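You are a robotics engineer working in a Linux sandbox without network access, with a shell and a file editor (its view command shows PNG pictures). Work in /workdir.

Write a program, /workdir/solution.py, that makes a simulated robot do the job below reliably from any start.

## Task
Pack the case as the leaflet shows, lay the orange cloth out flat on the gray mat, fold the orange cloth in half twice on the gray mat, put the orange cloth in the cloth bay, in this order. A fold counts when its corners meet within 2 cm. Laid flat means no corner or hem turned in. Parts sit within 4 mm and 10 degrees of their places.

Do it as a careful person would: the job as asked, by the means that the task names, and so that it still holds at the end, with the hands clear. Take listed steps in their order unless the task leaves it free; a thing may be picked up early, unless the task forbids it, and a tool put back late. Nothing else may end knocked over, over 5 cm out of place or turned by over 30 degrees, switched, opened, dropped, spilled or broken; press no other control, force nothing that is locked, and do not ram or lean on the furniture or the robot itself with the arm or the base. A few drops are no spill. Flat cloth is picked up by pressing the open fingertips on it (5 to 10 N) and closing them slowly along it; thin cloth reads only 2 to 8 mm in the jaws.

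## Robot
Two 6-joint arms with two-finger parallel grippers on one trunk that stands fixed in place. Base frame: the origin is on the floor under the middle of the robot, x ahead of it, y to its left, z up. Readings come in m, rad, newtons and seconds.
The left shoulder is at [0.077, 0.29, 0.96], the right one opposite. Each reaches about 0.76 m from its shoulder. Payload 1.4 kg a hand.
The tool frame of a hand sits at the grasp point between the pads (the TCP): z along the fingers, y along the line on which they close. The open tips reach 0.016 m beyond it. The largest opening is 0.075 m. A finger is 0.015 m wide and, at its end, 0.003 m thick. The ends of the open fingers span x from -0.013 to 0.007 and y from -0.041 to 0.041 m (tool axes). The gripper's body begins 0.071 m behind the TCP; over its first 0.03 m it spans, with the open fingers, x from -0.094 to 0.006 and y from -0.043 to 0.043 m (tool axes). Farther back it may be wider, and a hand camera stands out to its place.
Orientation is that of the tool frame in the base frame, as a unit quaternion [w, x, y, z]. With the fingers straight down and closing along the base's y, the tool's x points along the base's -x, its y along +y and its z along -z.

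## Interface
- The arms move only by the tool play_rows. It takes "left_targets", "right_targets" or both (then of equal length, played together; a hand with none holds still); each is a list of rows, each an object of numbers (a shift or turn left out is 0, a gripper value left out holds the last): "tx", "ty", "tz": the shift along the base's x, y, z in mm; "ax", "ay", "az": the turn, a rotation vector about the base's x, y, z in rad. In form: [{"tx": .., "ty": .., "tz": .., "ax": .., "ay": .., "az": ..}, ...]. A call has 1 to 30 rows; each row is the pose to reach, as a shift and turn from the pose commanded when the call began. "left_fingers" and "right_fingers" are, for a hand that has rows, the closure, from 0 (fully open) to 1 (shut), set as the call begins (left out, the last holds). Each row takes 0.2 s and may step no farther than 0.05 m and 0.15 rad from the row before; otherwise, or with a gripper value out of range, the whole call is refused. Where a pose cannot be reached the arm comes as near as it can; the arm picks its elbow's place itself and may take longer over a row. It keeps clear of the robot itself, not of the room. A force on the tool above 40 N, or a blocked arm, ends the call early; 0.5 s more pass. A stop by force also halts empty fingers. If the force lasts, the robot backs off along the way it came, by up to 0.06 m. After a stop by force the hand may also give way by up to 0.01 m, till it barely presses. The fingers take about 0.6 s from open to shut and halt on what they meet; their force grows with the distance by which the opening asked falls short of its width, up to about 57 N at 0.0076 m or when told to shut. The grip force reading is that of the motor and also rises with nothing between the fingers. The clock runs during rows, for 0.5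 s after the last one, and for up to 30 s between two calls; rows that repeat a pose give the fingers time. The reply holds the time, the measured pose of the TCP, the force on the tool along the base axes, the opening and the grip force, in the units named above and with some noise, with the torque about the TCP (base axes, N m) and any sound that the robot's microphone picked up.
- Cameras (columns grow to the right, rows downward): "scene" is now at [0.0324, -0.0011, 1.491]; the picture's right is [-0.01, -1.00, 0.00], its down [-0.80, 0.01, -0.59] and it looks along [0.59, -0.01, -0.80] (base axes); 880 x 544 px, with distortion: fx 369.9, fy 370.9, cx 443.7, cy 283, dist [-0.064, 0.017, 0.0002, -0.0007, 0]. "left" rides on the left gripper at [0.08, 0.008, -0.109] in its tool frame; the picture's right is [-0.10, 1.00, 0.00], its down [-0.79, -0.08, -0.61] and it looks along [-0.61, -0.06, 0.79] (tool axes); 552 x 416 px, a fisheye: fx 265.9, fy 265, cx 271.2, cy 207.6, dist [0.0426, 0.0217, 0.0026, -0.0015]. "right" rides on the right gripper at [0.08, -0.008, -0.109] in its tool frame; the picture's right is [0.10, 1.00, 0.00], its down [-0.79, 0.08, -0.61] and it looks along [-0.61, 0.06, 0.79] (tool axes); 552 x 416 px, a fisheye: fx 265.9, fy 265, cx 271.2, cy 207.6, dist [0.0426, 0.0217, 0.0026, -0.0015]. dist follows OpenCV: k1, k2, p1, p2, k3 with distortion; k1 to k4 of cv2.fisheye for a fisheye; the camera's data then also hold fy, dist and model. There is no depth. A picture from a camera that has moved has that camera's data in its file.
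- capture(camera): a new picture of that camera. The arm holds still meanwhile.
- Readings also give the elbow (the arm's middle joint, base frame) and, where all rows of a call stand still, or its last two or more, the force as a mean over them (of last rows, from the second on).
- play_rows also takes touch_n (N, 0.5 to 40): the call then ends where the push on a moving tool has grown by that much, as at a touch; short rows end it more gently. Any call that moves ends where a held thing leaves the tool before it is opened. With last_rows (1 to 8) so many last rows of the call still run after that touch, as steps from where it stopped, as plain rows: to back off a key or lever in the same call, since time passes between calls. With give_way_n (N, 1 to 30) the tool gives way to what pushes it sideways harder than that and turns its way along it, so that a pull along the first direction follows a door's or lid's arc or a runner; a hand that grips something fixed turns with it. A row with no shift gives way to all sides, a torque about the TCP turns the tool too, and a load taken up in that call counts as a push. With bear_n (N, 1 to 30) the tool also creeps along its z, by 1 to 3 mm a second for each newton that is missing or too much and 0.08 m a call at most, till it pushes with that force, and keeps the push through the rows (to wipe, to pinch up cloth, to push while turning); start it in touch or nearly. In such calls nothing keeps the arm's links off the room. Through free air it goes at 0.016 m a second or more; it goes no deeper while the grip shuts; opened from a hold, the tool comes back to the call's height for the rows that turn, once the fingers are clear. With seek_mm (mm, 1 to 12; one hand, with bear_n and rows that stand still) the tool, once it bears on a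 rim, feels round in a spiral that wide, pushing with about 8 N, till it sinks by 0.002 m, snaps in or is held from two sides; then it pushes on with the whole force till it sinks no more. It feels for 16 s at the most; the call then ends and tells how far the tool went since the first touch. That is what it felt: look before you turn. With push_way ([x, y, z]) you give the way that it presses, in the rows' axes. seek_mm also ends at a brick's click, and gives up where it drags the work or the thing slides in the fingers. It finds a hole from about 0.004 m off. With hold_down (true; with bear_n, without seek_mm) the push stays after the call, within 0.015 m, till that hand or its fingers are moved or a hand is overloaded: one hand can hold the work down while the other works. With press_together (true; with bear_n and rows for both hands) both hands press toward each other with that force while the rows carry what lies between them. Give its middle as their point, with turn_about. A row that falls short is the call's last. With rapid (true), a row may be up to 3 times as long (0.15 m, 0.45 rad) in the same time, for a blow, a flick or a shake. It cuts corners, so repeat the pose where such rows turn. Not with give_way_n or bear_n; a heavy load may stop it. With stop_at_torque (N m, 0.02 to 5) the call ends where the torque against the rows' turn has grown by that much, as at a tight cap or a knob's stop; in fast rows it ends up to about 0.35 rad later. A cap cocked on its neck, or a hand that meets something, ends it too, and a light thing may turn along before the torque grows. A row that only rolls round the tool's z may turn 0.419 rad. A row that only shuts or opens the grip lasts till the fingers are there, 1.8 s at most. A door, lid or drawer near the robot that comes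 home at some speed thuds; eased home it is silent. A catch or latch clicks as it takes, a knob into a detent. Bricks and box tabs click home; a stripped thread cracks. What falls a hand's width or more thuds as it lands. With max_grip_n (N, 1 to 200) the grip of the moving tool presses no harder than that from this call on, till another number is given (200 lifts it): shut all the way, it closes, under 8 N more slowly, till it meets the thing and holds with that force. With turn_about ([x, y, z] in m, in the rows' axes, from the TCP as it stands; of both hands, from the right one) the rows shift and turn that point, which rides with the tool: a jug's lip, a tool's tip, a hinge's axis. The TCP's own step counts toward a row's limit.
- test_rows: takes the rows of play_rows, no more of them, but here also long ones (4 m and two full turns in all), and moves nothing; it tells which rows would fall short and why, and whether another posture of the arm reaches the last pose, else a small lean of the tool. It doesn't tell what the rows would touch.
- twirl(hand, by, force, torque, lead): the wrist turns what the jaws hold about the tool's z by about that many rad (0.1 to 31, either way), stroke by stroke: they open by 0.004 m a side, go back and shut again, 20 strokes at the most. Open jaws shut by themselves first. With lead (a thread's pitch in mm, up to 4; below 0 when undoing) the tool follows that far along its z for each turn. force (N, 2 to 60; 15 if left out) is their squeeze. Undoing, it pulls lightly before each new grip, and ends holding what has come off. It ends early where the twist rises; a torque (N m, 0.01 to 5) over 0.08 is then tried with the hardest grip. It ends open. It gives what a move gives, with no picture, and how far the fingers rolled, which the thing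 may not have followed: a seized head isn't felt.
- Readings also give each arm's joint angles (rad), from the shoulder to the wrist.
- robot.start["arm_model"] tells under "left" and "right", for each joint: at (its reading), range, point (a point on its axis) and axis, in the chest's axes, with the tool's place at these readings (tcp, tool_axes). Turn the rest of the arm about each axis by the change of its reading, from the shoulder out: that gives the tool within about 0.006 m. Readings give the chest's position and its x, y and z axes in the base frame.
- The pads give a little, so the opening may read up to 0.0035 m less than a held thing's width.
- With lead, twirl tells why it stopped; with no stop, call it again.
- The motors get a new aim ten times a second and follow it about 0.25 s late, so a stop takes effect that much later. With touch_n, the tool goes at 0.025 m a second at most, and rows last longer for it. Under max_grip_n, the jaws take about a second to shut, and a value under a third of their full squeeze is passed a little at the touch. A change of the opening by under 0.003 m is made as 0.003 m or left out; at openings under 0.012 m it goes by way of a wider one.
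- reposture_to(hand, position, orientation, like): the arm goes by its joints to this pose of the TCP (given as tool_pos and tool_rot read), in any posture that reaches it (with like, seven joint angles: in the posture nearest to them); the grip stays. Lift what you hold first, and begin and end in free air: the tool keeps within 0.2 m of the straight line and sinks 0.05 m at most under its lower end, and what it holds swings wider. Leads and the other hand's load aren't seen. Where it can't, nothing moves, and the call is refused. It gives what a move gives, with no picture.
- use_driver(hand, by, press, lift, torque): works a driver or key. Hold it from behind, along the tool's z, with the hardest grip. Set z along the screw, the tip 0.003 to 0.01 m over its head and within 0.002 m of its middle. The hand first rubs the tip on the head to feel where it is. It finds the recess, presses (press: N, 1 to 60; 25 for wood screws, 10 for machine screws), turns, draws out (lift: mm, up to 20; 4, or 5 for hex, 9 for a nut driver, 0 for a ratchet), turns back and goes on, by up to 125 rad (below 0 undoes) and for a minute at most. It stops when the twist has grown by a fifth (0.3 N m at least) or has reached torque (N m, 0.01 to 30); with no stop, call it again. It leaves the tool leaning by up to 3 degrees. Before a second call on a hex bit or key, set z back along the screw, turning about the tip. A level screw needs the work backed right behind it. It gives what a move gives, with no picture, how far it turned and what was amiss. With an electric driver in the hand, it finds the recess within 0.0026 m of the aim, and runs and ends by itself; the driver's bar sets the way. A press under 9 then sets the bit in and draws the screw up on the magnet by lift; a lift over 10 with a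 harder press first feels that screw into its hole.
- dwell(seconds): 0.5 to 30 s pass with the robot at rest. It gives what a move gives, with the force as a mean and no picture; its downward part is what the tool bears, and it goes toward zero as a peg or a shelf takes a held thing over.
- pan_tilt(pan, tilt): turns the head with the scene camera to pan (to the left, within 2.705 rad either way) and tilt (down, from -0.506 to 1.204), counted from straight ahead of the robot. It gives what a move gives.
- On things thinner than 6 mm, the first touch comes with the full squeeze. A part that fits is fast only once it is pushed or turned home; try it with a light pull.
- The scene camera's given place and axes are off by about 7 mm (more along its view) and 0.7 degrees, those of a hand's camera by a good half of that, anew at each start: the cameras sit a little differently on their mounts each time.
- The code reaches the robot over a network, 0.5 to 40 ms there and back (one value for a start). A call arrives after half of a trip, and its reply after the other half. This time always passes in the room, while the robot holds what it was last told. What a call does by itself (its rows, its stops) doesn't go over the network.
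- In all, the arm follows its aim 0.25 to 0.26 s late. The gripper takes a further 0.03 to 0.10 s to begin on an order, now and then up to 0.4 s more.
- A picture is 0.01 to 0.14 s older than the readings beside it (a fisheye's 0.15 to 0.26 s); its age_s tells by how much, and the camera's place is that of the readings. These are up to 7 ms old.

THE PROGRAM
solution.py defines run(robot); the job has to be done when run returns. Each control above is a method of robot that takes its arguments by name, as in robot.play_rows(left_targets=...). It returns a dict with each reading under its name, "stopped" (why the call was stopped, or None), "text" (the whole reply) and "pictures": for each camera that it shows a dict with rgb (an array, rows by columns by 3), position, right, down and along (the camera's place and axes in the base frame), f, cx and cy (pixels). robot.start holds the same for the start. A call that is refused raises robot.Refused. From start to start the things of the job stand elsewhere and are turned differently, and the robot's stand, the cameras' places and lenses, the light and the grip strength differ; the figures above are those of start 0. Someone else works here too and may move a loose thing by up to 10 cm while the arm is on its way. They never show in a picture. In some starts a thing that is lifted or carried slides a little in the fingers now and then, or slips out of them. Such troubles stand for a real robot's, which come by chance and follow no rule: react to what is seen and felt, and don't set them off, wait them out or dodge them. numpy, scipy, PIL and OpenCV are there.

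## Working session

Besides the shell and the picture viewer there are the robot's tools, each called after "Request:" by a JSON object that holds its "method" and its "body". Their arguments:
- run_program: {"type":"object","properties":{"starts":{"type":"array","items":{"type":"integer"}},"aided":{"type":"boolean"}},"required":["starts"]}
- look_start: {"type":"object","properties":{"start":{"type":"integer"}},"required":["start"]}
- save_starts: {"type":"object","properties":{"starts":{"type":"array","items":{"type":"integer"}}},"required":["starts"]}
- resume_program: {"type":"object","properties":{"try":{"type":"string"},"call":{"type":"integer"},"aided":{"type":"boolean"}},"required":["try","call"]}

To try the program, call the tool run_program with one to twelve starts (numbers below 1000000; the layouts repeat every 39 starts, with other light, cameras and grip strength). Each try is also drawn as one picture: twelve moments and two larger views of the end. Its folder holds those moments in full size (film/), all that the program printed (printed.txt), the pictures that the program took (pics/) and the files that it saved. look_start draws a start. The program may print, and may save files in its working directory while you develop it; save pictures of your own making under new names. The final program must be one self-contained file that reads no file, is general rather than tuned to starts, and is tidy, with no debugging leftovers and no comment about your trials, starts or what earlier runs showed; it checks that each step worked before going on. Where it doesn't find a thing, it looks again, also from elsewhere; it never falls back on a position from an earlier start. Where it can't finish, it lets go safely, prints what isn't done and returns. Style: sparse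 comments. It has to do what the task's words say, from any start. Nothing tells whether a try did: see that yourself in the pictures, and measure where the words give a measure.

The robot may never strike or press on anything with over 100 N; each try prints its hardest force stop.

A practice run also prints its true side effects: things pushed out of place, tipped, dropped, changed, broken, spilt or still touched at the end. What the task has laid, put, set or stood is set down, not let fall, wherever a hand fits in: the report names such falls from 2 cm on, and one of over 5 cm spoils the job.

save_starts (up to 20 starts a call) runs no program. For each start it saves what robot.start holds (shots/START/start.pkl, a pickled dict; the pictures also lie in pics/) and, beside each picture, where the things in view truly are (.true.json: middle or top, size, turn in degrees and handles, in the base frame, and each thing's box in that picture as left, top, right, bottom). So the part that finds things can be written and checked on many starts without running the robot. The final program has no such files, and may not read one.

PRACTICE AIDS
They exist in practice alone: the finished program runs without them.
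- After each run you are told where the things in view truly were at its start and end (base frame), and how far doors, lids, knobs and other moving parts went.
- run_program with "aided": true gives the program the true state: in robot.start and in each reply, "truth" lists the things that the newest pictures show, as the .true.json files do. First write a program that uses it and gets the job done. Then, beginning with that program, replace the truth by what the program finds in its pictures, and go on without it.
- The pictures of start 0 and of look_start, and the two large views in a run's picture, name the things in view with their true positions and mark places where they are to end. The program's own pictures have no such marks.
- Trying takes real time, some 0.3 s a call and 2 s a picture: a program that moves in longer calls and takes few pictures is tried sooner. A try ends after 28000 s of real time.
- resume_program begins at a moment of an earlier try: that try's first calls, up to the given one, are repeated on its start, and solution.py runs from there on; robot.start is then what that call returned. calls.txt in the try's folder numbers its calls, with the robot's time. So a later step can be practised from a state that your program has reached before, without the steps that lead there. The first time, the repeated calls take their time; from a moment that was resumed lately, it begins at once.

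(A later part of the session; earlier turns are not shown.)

```bash
cd /workdir && cat src/g_pack.py
```

```text
POCKET_DEPTH = 0.0173
# The leaflet's steps: part, its place in the case, its turn there, the height at which it starts to go in.
LEAFLET = [
    [("splicing roll", (*SHORT_PEG[:2], FOAM_Z), 0.0, SHORT_PEG[2]),
     ("red leader roll", (*TALL_PEG[:2], FOAM_Z), 0.0, TALL_PEG[2]),
     ("splicing block", (*SLOT, FOAM_Z - POCKET_DEPTH), np.pi / 2, FOAM_Z)],
    [("oil bottle", (*POCKETS["oil bottle"][:2], FOAM_Z - POCKET_DEPTH), 0.0, FOAM_Z),
     ("head brush", (*POCKETS["head brush"][:2], FOAM_Z - POCKET_DEPTH), 0.0, FOAM_Z),
     ("green leader roll", (*TALL_PEG[:2], FOAM_Z + 0.016), 0.0, TALL_PEG[2])],
    [("swab tube", (*POCKETS["swab tube"][:2], FOAM_Z - POCKET_DEPTH), 0.0, FOAM_Z),
     ("cleaner bottle", (*POCKETS["cleaner bottle"][:2], FOAM_Z - POCKET_DEPTH), 0.0, FOAM_Z)]]
SURE, OUTLINED, LET_GO = 0.72, 0.31, 0.002
# Where to aim beside a part's place, try after try, in mm along the tool's x and y.
TRIES = ((0, 0), (0, 0), (-1.3, 0), (1.3, 0), (-2.6, 0), (2.6, 0), (0, 1.2), (0, -1.2))


class Part:
    def __init__(self, name, place, turn, mouth):
        self.name, self.shape, self.place, self.mouth = name, SHAPES[name], pose(place, rot_z(turn)), mouth
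        self.T, self.packed = None, False

    @property
    def centre(self):
        return apply(self.T, self.shape.height / 2 * UP)

    @property
    def upright(self):
        return self.T[2, 2] > 0.8

    def body(self, T=None):
        return apply(self.T if T is None else T, self.shape.hull)


class Setback(Exception):
    """An attempt that failed and can be made again."""


class Packer:
    """Packs the parts into the case with the right arm."""

    def __init__(self, rig):
        self.rig, self.arm, self.site = rig, rig.right, rig.site
        self.steps = [[Part(*row) for row in step] for step in LEAFLET]
        self.parts = [part for step in self.steps for part in step]
        self.held, self.load, self.outline = None, None, None

    def others(self, part=None):
        return [other for other in self.parts if other is not part and other.T is not None]

    def goal(self, part):
        return self.site.poses["case"] @ part.place

    def look(self, part=None, pressing=False):
        """A picture from the hand, with what stands before the given part marked as hiding it."""
        own = [] if part is None else [part.body() if self.load is None else apply(self.arm.T, self.load)]
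        view = self.rig.look(self.arm, [other.body()[::4] for other in self.others(part)] + own, pressing)
        return self.hiding(view, part, *own) if own else view

    def hiding(self, view, part, behind):
        view = copy.copy(view)
        for body in (other.body()[::4] for other in self.others(part)):
            if norm(body.mean(0) - view.eye) < norm(behind.mean(0) - view.eye) and body[:, 2].max() > behind[:, 2].min():
                view.cover(body, 2)
        return view

    def tour(self, stops):
        views = []
        for x, y, yaw in stops:
            self.travel(self.rig.hover(self.arm, apply(self.site.poses["case"], (x, y, 0.95)), yaw), OPEN)
            views.append(self.look())
        return views

    # Finding the parts

    def adopt(self, part, views, spots):
        """Looks for the part at these spots; takes the best sighting that is sure and not inside another part."""
        taken = [other.centre for other in self.others(part)]
        for sighting in seek(views, self.site, part.shape, spots):
            if (sighting.score > SURE and sighting.fit.share > OUTLINED
                    and all(norm(sighting.centre - centre) > 0.015 for centre in taken)):
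                part.T, part.packed = sighting.T, False
                log('found', part.name, sighting.centre, 'up', sighting.T[2, 2], sighting.colour, sighting.fit.share)  # DEV
                if isinstance(part.shape, Block):
                    self.find_groove(part, views)
                return True
        return False

    @staticmethod
    def find_groove(part, views):
        flipped = part.T @ pose(part.shape.height * UP, rot([np.pi, 0, 0]))
        this, other = (part.shape.grooved(views, T) for T in (part.T, flipped))
        if (0.08 if this is None else this) < (0.08 if other is None else other):
            part.T = flipped

    def survey(self, views=None):
        """Finds the parts whose places are not known: beside the case first, then all over the table."""
        near = [(0.06, -0.21, 0.5), (-0.02, -0.25, -0.9), (-0.04, -0.26, 1.2), (-0.06, -0.17, -1.4)]
        wide = [(0.0, -0.02, 0.0), (-0.02, 0.05, 1.0), (0.05, -0.3, -1.4), (0.04, -0.12, 1.4)]
        beside, beyond = table_spots(self.site), table_spots(self.site, (-0.2, 0.16), (-0.11, 0.5))
        for stops, spots in (([], beside), (near, beside), (wide, np.vstack([beside, beyond]))):
            if stops or views:
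                views = (list(views or []) if stops is not near else []) + self.tour(stops)
                if stops is wide:
                    self.rig.park([self.arm])
                    self.rig.face(apply(self.site.poses["case"], (0, -0.1, TABLE_Z)))
                    views.append(self.rig.scene())
                for part in self.parts:
                    if part.T is None and not self.sits(part, views):
                        self.adopt(part, views, spots)
            if all(part.T is not None for part in self.parts):
                return

    def keep_track(self, view, point):
        """Forgets the places of the loose parts near this point that are no longer where they were."""
        for other in self.others():
            if not other.packed and norm(other.centre - point) < 0.14:
                colour, sight = (float(v[0]) for v in likeness([view], self.site, other.shape, other.T))
                if sight > 0.8 and colour < 0.0:
                    seen = sight_near([view], self.site, other.shape, other.T)
                    log('not as before', other.name, colour, sight, seen.colour, seen.fit.share, (seen.centre - other.centre) * 1000)  # DEV
                    if seen.fit.share < 0.45 or norm(seen.centre - other.centre) > 0.005:
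                        other.T = None

    def sits(self, part, views):
        """Whether the views show the part at its place."""
        goal = self.goal(part)
        seen = Sighting(views, self.site, part.shape, goal, spread(0.0012, 0.03), above=FOAM_Z)
        log('sits', part.name, gap(goal, seen.T) * 1000, seen.colour, seen.fit.share, seen.sight) if seen.score > 0 else 0  # DEV
        if seen.score > 0.5:
            part.T, part.packed = goal, True
        return seen.score > 0.5

    # Moving

    def travel(self, T, opening=None, then=()):
        """Straight up over all the parts, across to above the pose, and down through it and any further poses."""
        arm, rig = self.arm, self.rig
        for height in CLEAR_Z + np.arange(0.0, 0.1, 0.02):
            start, end = (lifted(P, OPEN, self.load, height) for P in (arm.T, T))
            path = rig.line(arm, [start if arm.ease(start) > -0.06 else lifted(arm.T, OPEN, self.load)], 0.025)
            across = rig.swing(arm, end if arm.ease(end) > -0.06 else lifted(T, OPEN, self.load), start=path[-1])
            if all(norm(gap(P, lifted(P, OPEN, self.load, CLEAR_Z - 0.012))) < 1e-6 for P in map(arm.true_at, across)):
                break
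        if opening is not None and opening > arm.width and norm(gap(arm.T, start)) > 0.01:
            self.checked(rig.play({arm: path}))
            path = []
        path += across + rig.line(arm, [T, *then], 0.02, across[-1])
        self.checked(rig.play({arm: path + path[-1:]}, opening))

    @staticmethod
    def checked(stopped):
        if stopped:
            raise Setback(stopped)

    def plan(self, part, barred=(), aside=False):
        """A grasp and the tool's poses to pick and to place: in the case if it can be, else at a better spot."""
        shape, planner = part.shape, Planner(self.arm, Room(self.site, [p.body()[::3] for p in self.others(part)]))
        planner.barred = list(barred)
        spins = [pose(np.zeros(3), rot_z(angle)) for angle in shape.spins]

        def spots(axes):
            return [(T := self.standing(shape, spot, rot_z(yaw) @ axes),
                     cost + 4 * (norm(T[:2, 2]) - T[:2, 2] @ unit(self.arm.base[:2] - T[:2, 3])))
                    for spot, cost in self.free_spots(part) for yaw in np.arange(12) * np.pi / 6]

        if part.upright:
            ways = (shape, plain_grasps(shape), [part.T @ spin for spin in spins])
            home = [(shifted(self.goal(part), LET_GO * UP) @ spin, 0.0) for spin in spins]
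            return (not aside and planner.carry(*ways, home)) or planner.carry(*ways, spots(np.eye(3)))
        overturned = part.T[2, 2] < -0.8
        lying = rot(np.cross(vec(0, 1, 0) if overturned else unit(part.T[2, :3] * (1, 1, 0)), UP) * np.pi / 2)
        ways = (shape, turning_grasps(shape, part.T), [part.T])
        return ((not overturned and planner.carry(*ways, spots(np.eye(3)), 1.0))
                or planner.carry(*ways, spots(lying), 1.0))

    def standing(self, shape, spot, axes):
        T = pose(spot, axes) @ pose(-shape.height / 2 * UP)
        return shifted(T, (spot[2] - apply(T, shape.hull)[:, 2].min()) * UP)

    def free_spots(self, part):
        """A few level places with room around them, each with a cost."""
        spots = table_spots(self.site, (-0.14, 0.13), (-0.36, 0.07))[::7]
        ring = ring_edge(np.zeros(3), 0.045, ANY, 12)[:, :3]
        level = np.abs(self.site.floor(spots[:, None] + ring) - spots[:, 2:]).max(1) < 0.001
        spots = spots[level & (spots[:, 2] < FOAM_Z)]
        room = np.min([np.linalg.norm((spots - other.centre)[:, :2], axis=1) for other in self.others(part)], 0)
        costs = (20 * np.maximum(0.13 - room, 0) + 1.0 * self.site.within("case", spots, CASE_HALF)
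                 + 6 * np.abs(np.linalg.norm((spots - self.arm.base)[:, :2], axis=1) - 0.35))
        order = np.argsort(costs + 100 * (room < 0.07))
        return [(spots[k], costs[k]) for k in order[apart(spots[order], 0.06, 3)]]

    def choose(self, part, aside=False):
        """A plan that the robot itself finds clear of its own body, or None."""
        barred = []
        while len(barred) < 12 and (found := self.plan(part, barred, aside)):
            blocked = [T for T in found[2:] if not self.rig.reachable(
                self.arm, self.rig.swing(self.arm, lifted(T, OPEN)) + [self.arm.joints_for(T)[0]])]
            log('plan', part.name, found[0], [np.r_[T[:3, 3], np.arccos(-T[2, 2]), np.arctan2(-T[1, 0], -T[0, 0])].round(3).tolist() for T in found[2:]], 'blocked', len(blocked))  # DEV
            if not blocked:
                return (part, *found[1:])
            barred += blocked
        return None

    def next_move(self, part):
        """The plan for this part or, where it is hemmed in, for moving a neighbour aside."""
        for other in sorted(self.others(), key=lambda other: norm(other.centre - part.centre)):
            if not other.packed and norm(other.centre - part.centre) < 0.13:
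                if move := self.choose(other, aside=other is not part):
                    return move
        part.T = None
        raise Setback("no grasp of the %s is in reach" % part.name)

    def pick(self, part, grasp, pick):
        arm, rig = self.arm, self.rig
        top, found = part.body()[:, 2].max(), False
        for height in (CLEAR_Z, top + 0.012):
            high = lifted(pick, OPEN, z=height)
            if height < CLEAR_Z:
                self.checked(rig.move(arm, [high], 0.02, rest=1))
            else:
                self.travel(high, grasp.opening)
            view, known = self.look(part), len(self.others())
            self.keep_track(view, part.centre)
            if len(self.others()) < known:
                raise Setback("a part was moved")
            seen = sight_near([view], self.site, part.shape, part.T)
            log('near', part.name, (seen.centre - part.centre) * 1000, seen.colour, seen.fit.share, seen.sight, view.located)  # DEV
            if seen.score > 0.55 and seen.sight > 0.4:
                T = aligned(seen.T, part.T, part.shape)
                part.T, pick = T, T @ inverse(part.T) @ pick
            found = found or seen.sight < 0.4 or (seen.score > 0.5 and seen.fit.share > 0.2)
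        if not found:
            part.T = None
            raise Setback("the %s is not where it was seen" % part.name)
        self.checked(rig.line_up(arm, pick, 0.0014))
        rig.hold([arm], 0.0, 2)
        log('grip', arm.width, grasp.width, arm.squeeze, gap(pick, arm.T) * 1000)  # DEV
        if not -0.006 < arm.width - grasp.width < 0.004:
            self.let_go(part, grasp.opening)
            raise Setback("the %s was not gripped" % part.name)
        held = inverse(arm.T) @ part.T
        self.keep(part, shifted(held, (0, -apply(held, apply(grasp.T, PAD))[1], 0)))
        self.anchor(part, self.look(part), part.T[2, 3])

    def keep(self, part, held):
        self.held, self.load = held, apply(held, part.shape.hull[::4])

    def anchor(self, part, view, z):
        """Learns how the part sits in the fingers, from a picture in which it rests at a known height."""
        T = view.tool @ self.held
        seen = Sighting([view], self.site, part.shape, shifted(T, (z - T[2, 3]) * UP),
                        spread((0.002, 0.002, 0.0002), (0.003, 0.003, 0.02)))
        log('anchor', part.name, gap(self.held, inverse(view.tool) @ seen.T) * 1000, seen.colour, seen.fit.share, view.located)  # DEV
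        self.keep(part, inverse(view.tool) @ seen.T)
        self.trace(part, view)

    def trace(self, part, view):
        T = view.tool @ self.held
        self.outline = placed(traced(view, part.shape.edges(T, view)), inverse(T))

    def watch(self, part, grasp, pressing=False):
        """Looks whether the part has slid in the fingers since; returns the view."""
        if self.arm.width < grasp.width - 0.007:
            self.let_go(part, OPEN)
            raise Setback("the %s slipped out" % part.name)
        view = self.look(part, pressing)
        if len(self.outline) < 14:
            self.trace(part, view)
        T, axes = view.tool @ self.held, np.kron(np.eye(2), view.tool[:3, :3])
        cov = axes @ spread((0.006, 0.0005, 0.007), (0.01, 0.15, 0.02)) @ axes.T

        def edges_of(P, _):
            return placed(self.outline, P)

        still = Fit([view], edges_of, T, 1e-6 * cov, (2,))
        log('   still', still.share, len(self.outline), view.located)  # DEV
        if still.share < 0.6 and still.expected > 12:
            slid = Fit([view], edges_of, search_pose([view], edges_of, T, cov), cov, (4, 3, 2), T, 0.3)
            log('   slid?', slid.share, gap(self.held, inverse(view.tool) @ slid.T) * 1000)  # DEV
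            if slid.share > max(still.share + 0.25, 0.55):
                self.keep(part, inverse(view.tool) @ slid.T)
        return view

    def let_go(self, part, opening):
        self.rig.hold([self.arm], opening, 2)
        self.load, part.T = None, None
        self.rig.move(self.arm, [shifted(self.arm.T, 0.015 * UP)], 0.008, free=False)
        self.rig.move(self.arm, [lifted(self.arm.T, opening)], 0.025)

    def tool_for(self, part, T, z):
        """The tool's pose that holds the part at this pose, raised or lowered to this height."""
        T = aligned(T, self.arm.T @ self.held, part.shape)
        return shifted(T, (z - T[2, 3]) * UP) @ inverse(self.held)

    def sink(self, depth, rock=0.0):
        """Goes straight on down, rocking the part about its middle if asked."""
        arm = self.arm
        low, pivot = shifted(arm.true_at(arm.aimed), -depth * UP), pose(arm.at - 0.025 * UP)
        turns = [(rock * np.cos(a), rock * np.sin(a), 0) for a in np.arange(9) * np.pi / 2] if rock else []
        self.checked(self.rig.move(arm, [low] + [pivot @ pose(np.zeros(3), rot(turn)) @ inverse(pivot) @ low
                                                 for turn in turns] + [low], 0.004, rest=1, free=False))

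    def enter(self, part, grasp, goal, may_anchor):
        """One try at the mouth of the part's place; tells whether the part went in."""
        arm, rig = self.arm, self.rig
        for _ in range(2):
            self.checked(rig.line_up(arm, self.tool_for(part, goal, part.mouth + 0.003), 0.0009))
            self.watch(part, grasp)
            miss = gap(arm.T, self.tool_for(part, goal, part.mouth + 0.003))
            log('miss', miss * 1000)  # DEV
            if norm(miss[:2]) < 0.001:
                break
        self.sink(0.01 - miss[2])
        log('pushed', gap(arm.T, self.tool_for(part, goal, part.mouth - 0.007)) * 1000, arm.force)  # DEV
        if (arm.T @ self.held)[2, 3] < part.mouth - 0.0055:
            return True
        view = self.watch(part, grasp, pressing=True)
        depth = part.mouth - (view.tool @ self.held)[2, 3]
        log('depth', depth * 1000, gap(view.tool, self.tool_for(part, goal, part.mouth)) * 1000)  # DEV
        if depth < 0.0035 and view.located and may_anchor:
            self.anchor(part, view, part.mouth)
        return depth >= 0.0035

    def seat(self, part, grasp, goal):
        """Lowers the entered part to the bottom; tells whether it got there."""
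        arm = self.arm
        self.sink((arm.true_at(arm.aimed) @ self.held)[2, 3] - goal[2, 3])
        for rock in (0.0, 0.03, 0.06):
            if rock:
                self.sink(0.003, rock)
            height = (self.watch(part, grasp, pressing=True).tool @ self.held)[2, 3] - goal[2, 3]
            log('down', height * 1000, ((arm.T @ self.held)[2, 3] - goal[2, 3]) * 1000, arm.force)  # DEV
            if height < 0.003:
                return True
        return False

    def insert(self, part, grasp, goal):
        arm = self.arm
        self.travel(shifted(goal, (part.mouth + 0.014 - goal[2, 3]) * UP) @ inverse(self.held))
        self.watch(part, grasp)
        for k, (x, y) in enumerate(TRIES):
            aim = shifted(goal, (x * unit(np.cross(arm.T[:3, 1], UP)) + y * arm.T[:3, 1]) / 1000)
            if self.enter(part, grasp, aim, k == 0) and self.seat(part, grasp, goal):
                self.let_go(part, grasp.letting_go)
                if not self.sits(part, [self.look()]):
                    raise Setback("the %s is not at its place" % part.name)
                return
            self.checked(self.rig.move(arm, [self.tool_for(part, aim, part.mouth + 0.008)], 0.008, free=False))
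        raise Setback("the %s does not go in" % part.name)

    def set_down(self, part, grasp, T):
        self.travel(shifted(T, 0.016 * UP) @ inverse(self.held))
        self.watch(part, grasp)
        self.checked(self.rig.line_up(self.arm, self.tool_for(part, T, T[2, 3] + 0.003), 0.002))
        self.sink((self.arm.T @ self.held)[2, 3] - T[2, 3] + 0.001)
        self.let_go(part, grasp.opening)
        part.T = T

    def carry(self, part, grasp, pick, place):
        """Takes the part to its place in the case or to another spot; after a setback, back to where it stood."""
        part.T = pick @ inverse(grasp.T)
        self.pick(part, grasp, pick)
        target, origin = place @ inverse(grasp.T), self.arm.T @ self.held
        try:
            if norm((target - self.goal(part))[:3, 3]) < 2 * LET_GO:
                self.insert(part, grasp, shifted(target, -LET_GO * UP))
            else:
                self.set_down(part, grasp, target)
        finally:
            if self.load is not None:
                self.set_down(part, grasp, origin)

    def pack(self, part):
        for _ in range(12):
            try:
                if any(other.T is None for other in self.parts):
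                    self.survey()
                if part.packed:
                    return
                if part.T is None:
                    raise Setback("the %s was not found" % part.name)
                self.carry(*self.next_move(part))
            except (Setback, Unfinished) as setback:
                log('SETBACK', setback)  # DEV
                print("Trying again:", setback)
                if self.load is not None:
                    break
        if not part.packed:
            raise Unfinished("the %s is not packed" % part.name)

    def strays(self):
        """Looks the packed case over; returns the parts that are missing in it and turn up elsewhere."""
        views = self.tour([(-0.04, -0.09, -0.7), (-0.04, 0.07, 0.7)])
        topmost = {tuple(part.place[:2, 3]): part for part in self.parts}.values()
        missing = [part for part in topmost
                   if not self.sits(part, [self.hiding(view, part, part.body()) for view in views])]
        log('missing', [part.name for part in missing])  # DEV
        for part in missing:
            part.T = None
        self.survey()
        for part in missing:
            if part.T is None:
                part.T = self.goal(part)
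        return [part for part in missing if not part.packed]

    def do(self, views):
        self.survey([view for view in views if getattr(view, "located", True)])
        for part in self.parts:
            self.pack(part)
        for part in self.strays():
            self.pack(part)

    def give_up(self):
        """Sets down what the hand still holds, right where it is."""
        if self.load is not None:
            body = apply(self.arm.T, self.load)
            down = (self.site.floor(body) - body[:, 2]).max() * UP
            self.rig.move(self.arm, [shifted(self.arm.T, down)], 0.008, free=False)
            self.let_go(self.parts[0], OPEN)


def aligned(T, like, shape):
    """The pose T of a part, spun about its own axis, if it is round, to lie as near as it can to another."""
    if isinstance(shape, Block):
        return T
    own = T[:3, :3].T @ like[:3, :3]
    return T @ pose(np.zeros(3), rot_z(np.arctan2(own[1, 0] - own[0, 1], own[0, 0] + own[1, 1])))
```

```bash
cd /workdir && cat src/l_fold.py src/i_outline.py
```

```text
STEPS = 60
DOUBLING = np.array([(-0.02, 0, 0.22), (0.04, 0, 0.188), (0.1, 0, 0.158), (0.144, 0, 0.125), (0.137, 0, 0.099),
                     (0.107, 0, 0.079), (0.066, 0, 0.052), (0.017, 0, 0.02), (0.013, 0, 0.002)])
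DRAWING = np.array([(-0.024, 0.195, 0.005), (-0.016, 0.16, 0.045), (-0.008, 0.12, 0.055), (0.007, 0.04, 0.045),
                    (0.017, -0.02, 0.018), (0.022, -0.048, 0.005)])
PAIR_BITE, STACK_BITE, LEEWAY, TRAIL, LOWER_HALF = 0.036, 0.025, 0.007, 0.7, 0.125
# How thick two and four layers are taken to be, at the first try to grip them and at the next ones.
PAIR, STACK = (0.0009, 0.0016, 0.0003), (0.005, 0.0045, 0.0032, 0.002)
# The shortest and the longest that the right, far, left and near sides of a true fold are.
HALVED = np.array([(0.11, 0.256, 0.11, 0.252), (0.141, 0.283, 0.141, 0.276)])
QUARTERED = np.array([(0.121, 0.112, 0.108, 0.1215), (0.15, 0.146, 0.146, 0.143)])


def is_folded(outline, bounds, share):
    """Whether the outline has such sides; layers whose corners miss each other by 2 cm make one of them 1 cm longer."""
    quad = outline.quad()
    return bool(quad and np.all(np.clip(sides_of(quad), *bounds) == sides_of(quad))
                and abs(outline.area / SIDE ** 2 / share - 1) < 0.11 and outline.on_mat(0.012))


class Folder:
    """Folds the flat cloth twice and puts it in its bay. A quad's corners count from the near right one."""

    def __init__(self, hands):
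        self.hands, self.rig, self.room = hands, hands.rig, hands.room
        self.bay = apply(hands.site.poses["case"], vec(*BAY, BAY_Z))
        self.pair = self.stack = None

    def halving(self, quad):
        """Both hands lift the cloth by its near hem, trail its far half on the mat and come back over that."""
        grips = {self.rig.left: Grip(quad[3], True), self.rig.right: Grip(quad[0], False)}
        x, y, _ = self.hands.mat
        middle = vec(max(0.305, x - 0.135), np.clip(0.07, y - 0.05, y + 0.045), TABLE_Z)
        routes, turns = {}, {}
        for arm, grip in grips.items():
            hem = middle + (0, arm.side * (SIDE / 2 - FROM_SIDE - 0.003), 0.002)
            routes[arm] = [*curve(grip.point, hem - (0.04, 0, 0), 0.245, RISING), *(hem + DOUBLING)]
            shares = np.minimum(np.arange(len(routes[arm])) / 4, 1)
            turns[arm] = shares * wrap(-arm.side * np.pi / 2 - heading_of(grip.along))
        return Handling(self.room, routes, {arm: heading_of(grip.into) for arm, grip in grips.items()}, turns,
                        slides={arm: vec(-0.02, 0, 0) for arm in grips}, slack=0.2)

    def misses(self, fold, reach):
        """How far each hand's landing is from its place over the corner under it, and whether both are seen."""
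        corners, misses = Outline(self.rig.scene(), self.hands.site).corners, {}
        true_cloth(self.rig, 'trailed' if reach > 0.04 else 'late')  # DEV
        for arm, route in fold.routes.items():
            expected = route[-1] + (-DOUBLING[-1, 0], arm.side * FROM_SIDE, 0)
            seen = [(corner.point - expected) * (1, 1, 0) for corner in corners if corner.flaw < 2
                    and corner.inward @ vec(1, -arm.side, 0) > 1.2 and norm(corner.point - expected) < reach]
            if seen:
                misses[arm] = min(seen, key=norm)
        log('   misses', {a.name: (m[:2] * 1000).round().tolist() for a, m in misses.items()})  # DEV
        left, right = (misses.get(arm, sum(misses.values(), np.zeros(3))) for arm in fold.arms)
        excess = vec(0, max(left[1] - right[1] - 0.003, 0) / 2, 0)
        return dict(zip(fold.arms, (left - excess, right + excess))), len(misses) == 2

    def halve(self, fold):
        """The trailing corners slide back as the cloth doubles over, so they are looked at before that and after it."""
        hands, turn = self.hands, fold.count - 5
        self.pair, self.stack = itertools.cycle(PAIR), itertools.cycle(STACK)
        hands.pinch(fold)
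        hands.carry(fold, 1, 5, 0.03)
        peek(hands, 'hanging')  # DEV
        for again in (True, True, False):
            hands.carry(fold, 6, turn, 0.03)
            misses, sound = self.misses(fold, 0.06)
            if sound or not again:
                break
            self.rig.play(self.rig.lines(fold.poses(range(turn, 4, -1), 0.015 * UP), rest=2))
        fold.shift(misses)
        hands.carry(fold, turn + 1, turn + 2, 0.015)
        fold.shift({arm: np.clip(miss, -0.016, 0.016) for arm, miss in self.misses(fold, 0.03)[0].items()})
        hands.carry(fold, turn + 3, step=0.015)
        peek(hands, 'arrived')  # DEV
        hands.open_out(fold, -1, {arm: vec(-1, 0, 0) for arm in fold.arms})
        hands.withdraw(fold)

    @staticmethod
    def across(quad, right, left):
        """Points of the right and the left side, this far from their near corners."""
        near_right, far_right, far_left, near_left = (corner.point for corner in quad)
        return near_right + right * unit(far_right - near_right), near_left + left * unit(far_left - near_left)

    def quartering(self, quad):
        """The left hand takes both layers of the right side over to the left one, with its fingertips trailing."""
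        arm, (start, end) = self.rig.left, self.across(quad, 0.061, 0.061)
        into = unit(end - start)
        route = curve(start + PAIR_BITE * into, end - (PAIR_BITE - 0.008) * into + 0.008 * UP, 0.095, TURNING)
        dips = np.outer((0, 0, 0.2, 0.5, 0.8, 1, 1, 1), TRAIL * into)
        fold = Handling(self.room, {arm: route}, {arm: heading_of(into)}, slides={arm: 0.05 * into + 0.004 * UP},
                        opening=PAIR_BITE + LEEWAY, slack=0.15, dips=dips)
        fold.into, fold.corner = into, quad[3].point
        return fold

    def extent(self, fold):
        """Where the cloth begins and ends along its near side, counted from the corner that stays."""
        rim = Outline(self.rig.scene(), self.hands.site).rim - fold.corner
        strip = rim[np.abs(rim @ np.cross(fold.into, UP) - 0.019) < 0.011] @ fold.into
        ends = [np.median(end) if len(end) else 0.0 for end in (strip[strip < -0.06], strip[strip > -0.03])]
        log('   extent', np.round(ends, 4) * 1000)  # DEV
        return ends

    def quarter(self, fold):
        """Turns the side over, then draws it on till the crease has rolled to the middle."""
        hands = self.hands
        hands.plough(fold, next(self.pair), 2.0, thickest=0.0058)
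        hands.carry(fold, 1, 4, 0.02)
        crease, hem = self.extent(fold)
        if hem - crease > 0.19:
            self.rig.play(self.rig.lines(fold.poses([3, 2, 1, 0]), 0.02))
            hands.open_out(fold, 0, {self.rig.left: -fold.into})
            hands.withdraw(fold, 0)
            raise Setback("the lower layer stayed behind")
        true_cloth(self.rig, 'top')  # DEV
        fold.shift({self.rig.left: 0.012 * UP})
        hands.carry(fold, 5, step=0.02)
        for _ in range(3):
            surplus = hem - self.extent(fold)[0] - LOWER_HALF
            true_cloth(self.rig, 'arrived')  # DEV
            if not 0.001 < surplus < 0.03:
                break
            fold.shift({self.rig.left: min(1.8 * surplus, 0.016) * fold.into})
            hands.carry(fold, fold.count - 1, step=0.01)
        fold.shift({self.rig.left: -0.012 * UP})
        hands.carry(fold, fold.count - 1, step=0.01)
        hands.sweep(fold)
        hands.withdraw(fold)

    def pat(self, quad):
        """Presses the stack's open corner flat."""
        arm, point = self.rig.left, quad[3].point + 0.026 * quad[3].inward
        pat = Handling(self.room, {arm: [point]}, {arm: heading_of(quad[3].inward) + np.pi / 2}, opening=0.02, slack=0.8)
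        if pat.feasible:
            self.hands.press(pat, PINCH_N)
            self.hands.withdraw(pat)

    def stowing(self, quad):
        """The right hand takes the stack by its last crease and draws it over the case's wall, so that it never hangs."""
        arm, crease = self.rig.right, self.across(quad, 0.085, 0.085)[0]
        into = unit(quad[3].point + quad[2].point - quad[1].point - quad[0].point)
        grip = crease + STACK_BITE * into
        route = [grip, grip + 0.014 * UP, *apply(self.hands.site.poses["case"], DRAWING + (*BAY, BAY_Z))]
        turns = np.clip(np.arange(len(route)) - 1, 0, 1) * wrap(np.pi / 2 - heading_of(into))
        stow = Handling(self.room, {arm: route}, {arm: heading_of(into)}, {arm: turns},
                        opening=STACK_BITE + LEEWAY, slack=0.2)
        stow.into, stow.corner = into, quad[3].point + 0.036 * quad[3].inward
        return stow

    def stow(self, stow):
        hands = self.hands
        hands.plough(stow, next(self.stack), 6.0, stow.corner)
        hands.carry(stow, 1, 3, 0.02)
        hands.carry(stow, 4, step=0.02)
        peek(hands, 'arrived')  # DEV
        hands.open_out(stow, -1, {self.rig.right: vec(0, -1, 0)})
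        hands.withdraw(stow)

    def stowed(self):
        """Whether the folded cloth lies inside its bay; its upper layers seem to reach farther from the camera."""
        self.rig.park([self.rig.right])
        self.rig.face(self.bay)
        outline = Outline(self.rig.scene(), self.hands.site, BAY_Z + 0.004)
        true_cloth(self.rig, 'bay')  # DEV
        if outline.area < 0.2 * SIDE ** 2:
            return False
        own = apply(inverse(self.hands.site.poses["case"]), outline.rim)[:, :2] - BAY
        log('in bay', outline.area / SIDE ** 2, own.min(0), own.max(0), sides_of(q) if (q := outline.quad()) else '')  # DEV
        quad = outline.quad()
        if FORCE_REDO and FORCE_REDO.pop(): return False  # DEV
        inside = np.all((own > -BAY_HALF - 0.004) & (own < BAY_HALF + (0.012, 0.004)))
        return bool(inside and quad and sides_of(quad)[3] < 0.143)


class ClothJob:
    """Takes the cloth from a heap to its bay; each step is chosen by how the cloth is seen to lie."""

    def __init__(self, rig, bodies):
        self.hands = Hands(rig, bodies)
        self.spreader, self.folder = Spreader(self.hands), Folder(self.hands)
        self.folds, self.patted = 0, False

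    def step(self):
        """Tells whether the cloth is stowed."""
        outline, folder, folds = self.hands.survey(), self.folder, self.folds
        quad = outline.quad()
        if folds == 2 and quad and not self.patted and outline.area < 0.3 * SIDE ** 2:
            self.patted = True
            folder.pat(quad)
            return False
        if folds == 2 and is_folded(outline, QUARTERED, 0.25) and (stow := folder.stowing(quad)).feasible:
            checkpoint('f2', self.hands.rig)  # DEV
            inspect(self.hands, quad)  # DEV
            folder.stow(stow)
            return folder.stowed()
        if folds and is_folded(outline, HALVED, 0.49) and (fold := folder.quartering(quad)).feasible:
            checkpoint('f1', self.hands.rig)  # DEV
            self.folds, self.patted = 2, False
            folder.quarter(fold)
            return False
        self.folds = 0
        if folds and outline.area < 0.7 * SIDE ** 2:
            log('BADFOLD', folds)  # DEV
            print("The fold is not true; starting over.")
            self.spreader.areas, self.spreader.tucks = [], 0
            self.spreader.begin([corner.point for corner in quad[1:3]] if quad else (), 4.0)
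            if outline.area < 0.4 * SIDE ** 2:
                self.spreader.fetch(outline, quad[3:] if quad else [])
                return False
        ready = is_flat(outline) and (fold := folder.halving(quad)).feasible
        if self.spreader.touch_up(outline, not ready):
            return False
        if ready:
            checkpoint('flat', self.hands.rig)  # DEV
            self.folds = 1
            folder.halve(fold)
        else:
            self.spreader.rearrange(outline)
        return False

    def do(self):
        hands, setbacks = self.hands, 0
        hands.stand_by(hands.arms)
        for _ in range(STEPS):
            _now[0] - T0[0] > LIMIT and DEVSTOP()  # DEV
            try:
                if self.step():
                    return
                setbacks = 0
            except (Setback, Unfinished) as setback:
                log('SETBACK', setback)  # DEV
                print("Trying again:", setback)
                hands.clear()
                if (setbacks := setbacks + 1) > 7:
                    break
        raise Unfinished("the cloth is not folded and stowed")


SOUND, SLACK = 1.6, 0.017


def line_through(points):
    """The middle of some points, the way in which they run from first to last, and how far they stray from it."""
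    middle = points.mean(0)
    _, spreads, axes = np.linalg.svd(points - middle, full_matrices=False)
    return middle, axes[0] * np.sign(axes[0] @ (points[-1] - points[0])), spreads[1] / np.sqrt(len(points))


def crossing(first, second):
    steps = np.linalg.lstsq(np.c_[first[1], -second[1]], second[0] - first[0], rcond=None)[0]
    return first[0] + steps[0] * first[1]


class Corner:
    """A point of an outline, with the straight sides that meet there; flaw is low for a corner of the hem."""

    def __init__(self, rim, index, steps=np.arange(6, 34)):
        self.index, self.tip, self.parallax = index, rim[index], 0.0
        lines = [line_through(rim.take(index + way * steps, 0, mode="wrap")) for way in (-1, 1)]
        self.sides = [line[1] for line in lines]
        self.inward = unit(sum(self.sides))
        self.angle = float(np.arccos(np.clip(self.sides[0] @ self.sides[1], -1, 1)))
        self.apex = crossing(*lines)
        self.blunt = norm(self.apex - self.tip)
        self.point = self.apex if self.blunt < 0.006 else self.tip
        self.flaw = abs(self.angle - np.pi / 2) / 0.35 + max(self.blunt - 0.003, 0) / 0.004 + sum(
            line[2] for line in lines) / 0.002

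    @property
    def doubt(self):
        return min(self.flaw, 6.0) + max(self.parallax - 0.007, 0) / 0.005


def orange_in(view, site, xs, ys, z):
    """Which points of a level plane the view shows as cloth, and which it shows at all."""
    shade, seen = from_above(view, shades(view, site), z, xs, ys)
    orange = seen & (shade[..., 1] > 0.33) & (shade[..., 2] < 0.1 - 0.6 * shade[..., 1])
    orange = cv2.morphologyEx(orange.astype(np.uint8), cv2.MORPH_OPEN, np.ones((3, 3)))
    return cv2.morphologyEx(orange, cv2.MORPH_CLOSE, np.ones((5, 5))) > 0, seen


def polygon_area(points):
    return float(np.sum(np.cross(points, np.roll(points, -1, 0))[:, 2]) / 2)


class Outline:
    """The cloth's rim on a level plane, as a view shows it: points a millimetre apart, anticlockwise."""

    def __init__(self, view, site, z=TABLE_Z):
        middle = site.poses["mat"][:3, 3]
        self.xs, self.ys = middle[0] + np.arange(-0.26, 0.3, 0.001), middle[1] + np.arange(-0.56, 0.44, 0.001)
        self.site, self.z = site, z
        self.orange, seen = orange_in(view, site, self.xs, self.ys, z + 0.001)
        self.free = ndimage.minimum_filter(seen, 25, mode="constant")
        found = max(cv2.findContours(self.orange.astype(np.uint8), cv2.RETR_EXTERNAL, cv2.CHAIN_APPROX_NONE)[0],
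                    key=cv2.contourArea, default=np.zeros((1, 1, 2), np.int32))
        self.area, self.corners, self.rim = cv2.contourArea(found) * 1e-6, [], np.zeros((1, 3))
        if self.area < 0.002:
            return
        cells = found[:, 0, ::-1]
        rim = np.c_[self.xs[cells[:, 0]], self.ys[cells[:, 1]], np.full(len(cells), z)]
        rim = ndimage.gaussian_filter1d(rim, 1.0, 0, mode="wrap")
        rim = np.vstack([rim, rim[:1]])[::1 if polygon_area(rim) > 0 else -1]
        along = np.r_[0, np.cumsum(np.linalg.norm(np.diff(rim, axis=0), axis=1))]
        self.rim = np.column_stack([np.interp(np.arange(0, along[-1], 0.001), along, rim[:, k]) for k in range(3)])
        self.middle = self.rim.mean(0)  # DEV
        back, on = (unit(np.roll(self.rim, way * 16, 0) - self.rim) for way in (1, -1))
        sharp = np.where(np.cross(on, back)[:, 2] > 0, dot(back, on), -1)
        peaks = (sharp == ndimage.maximum_filter1d(sharp, 25, mode="wrap")) & (sharp > -0.8)
        self.corners = [Corner(self.rim, index) for index in np.flatnonzero(peaks & self.free[self._cells(self.rim)])]

    def compare(self, others):
        """Notes how far each corner lies from its like in the other outlines; that grows with its height."""
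        for corner in self.corners:
            corner.parallax = min([min([norm(corner.tip - like.tip) for like in other.corners
                                        if like.inward @ corner.inward > 0.6] + [0.025])
                                   for other in others if other.free[self._cells(corner.tip)]], default=0.012)

    def _cells(self, points):
        cells = np.round((points[..., :2] - (self.xs[0], self.ys[0])) / 0.001).astype(int)
        return np.clip(cells[..., 0], 0, len(self.xs) - 1), np.clip(cells[..., 1], 0, len(self.ys) - 1)

    def mismatch(self, view, point, reach):
        """The share of the plane near a point in which another view differs: there the cloth is raised, or has moved."""
        steps = np.arange(-reach, reach + 0.0005, 0.001)
        orange, seen = orange_in(view, self.site, point[0] + steps, point[1] + steps, self.z + 0.001)
        near = np.dstack(np.meshgrid(steps, steps, indexing="ij"))
        seen &= np.linalg.norm(near, axis=2) < reach
        return float(np.mean((orange != self.orange[self._cells(near + point[:2])])[seen])) if seen.mean() > 0.4 else 0.0

    def covers(self, point, margin=0.012):
        return bool(self.orange[self._cells(point)] and np.linalg.norm(self.rim - point, axis=1).min() > margin)

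    def on_mat(self, margin):
        return bool(self.site.within("mat", self.rim, MAT_HALF + margin).all())

    def thickest(self):
        """Points well inside the cloth, the farthest from its rim first."""
        depth = ndimage.distance_transform_edt(self.orange)[::10, ::10]
        cells = np.argwhere(depth > 12)
        cells = 10 * cells[np.argsort(-depth[depth > 12])]
        points = np.c_[self.xs[cells[:, 0]], self.ys[cells[:, 1]], np.full(len(cells), self.z)]
        return points[apart(points, 0.035, 6)] if len(points) else points

    def ears(self):
        """Where an open cloth has a corner turned in: the middle of each crease, with the hems that point beyond it."""
        box, ears = cv2.boxPoints(cv2.minAreaRect(np.float32(self.rim[:, :2]))), []
        for way in box - box.mean(0) if self.area > max(0.6 * SIDE ** 2, 0.84 * cv2.contourArea(box)) else ():
            ear = Corner(self.rim, np.argmax(self.rim[:, :2] @ way), np.arange(45, 100))
            ear = Corner(self.rim, np.argmin(np.linalg.norm(self.rim - ear.apex, axis=1)), np.arange(45, 100))
            if (0.006 < (ear.tip - ear.apex) @ ear.inward < 0.05 and abs(ear.angle - np.pi / 2) < 0.45
                    and not any(corner.flaw < SOUND and norm(corner.tip - ear.tip) < 0.025 for corner in self.corners)):
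                ears.append(ear)
        return ears

    def strays(self, first, second):
        """How far the rim strays from the straight way from one corner on to another."""
        rim = np.roll(self.rim, -first.index, 0)[:(second.index - first.index) % len(self.rim)]
        return float(np.abs(np.cross(rim - first.point, unit(second.point - first.point))[:, 2]).max())

    def open_quad(self):
        """The corners of a cloth that lies all but open, or None."""
        quad = self.quad()
        return quad if quad and self.area > 0.78 * SIDE ** 2 and sides_of(quad).min() > SIDE - 0.05 else None

    def tucks(self):
        """Where the cloth may be turned in, as points on the crease and the ways from there to where its rim belongs.

        Each side of full length, the straightest first, tells where the hem opposite to it should lie."""
        tucks, quad = [(ear.tip, ear.apex - ear.tip) for ear in self.ears()], self.area > 0.7 * SIDE ** 2 and self.quad()
        strays = {k: self.strays(quad[k], quad[k - 3]) for k in range(4)
                  if quad and abs(sides_of(quad)[k] - SIDE) < SLACK}
        for k in sorted((k for k in strays if strays[k] < 0.014), key=strays.get):
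            first, second, third, fourth = (corner.point for corner in quad[k:] + quad[:k])
            along = unit(second - first)
            across = SIDE * min(unit(fourth - first), unit(third - second), key=lambda way: abs(way @ along))
            for end in (first + across + 0.015 * along, second + across - 0.015 * along, (first + second) / 2 + across):
                crease = self.rim[np.argmin(np.linalg.norm(self.rim - end, axis=1))]
                if SLACK < norm(end - crease) < 0.085 and (end - crease) @ across > 0:
                    tucks.append((crease, end - crease))
        return tucks

    def along(self, first, second):
        """How far it is along the rim from one corner on to another."""
        return (second.index - first.index) % len(self.rim) / 1000

    def quad(self):
        """The four corners that span the most, anticlockwise from the near right one; None unless they span the whole."""
        corners = max(itertools.combinations(self.corners, 4), default=None,
                      key=lambda four: polygon_area(np.array([corner.point for corner in four])))
        if corners is None or abs(polygon_area(np.array([corner.point for corner in corners])) / self.area - 1) > 0.12:
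            return None
        first = int(np.argmin([corner.point[0] + corner.point[1] for corner in corners]))
        return corners[first:] + corners[:first]


def sides_of(quad):
    """The lengths of the right, far, left and near sides."""
    return np.array([norm(quad[k - 3].point - quad[k].point) for k in range(4)])
```

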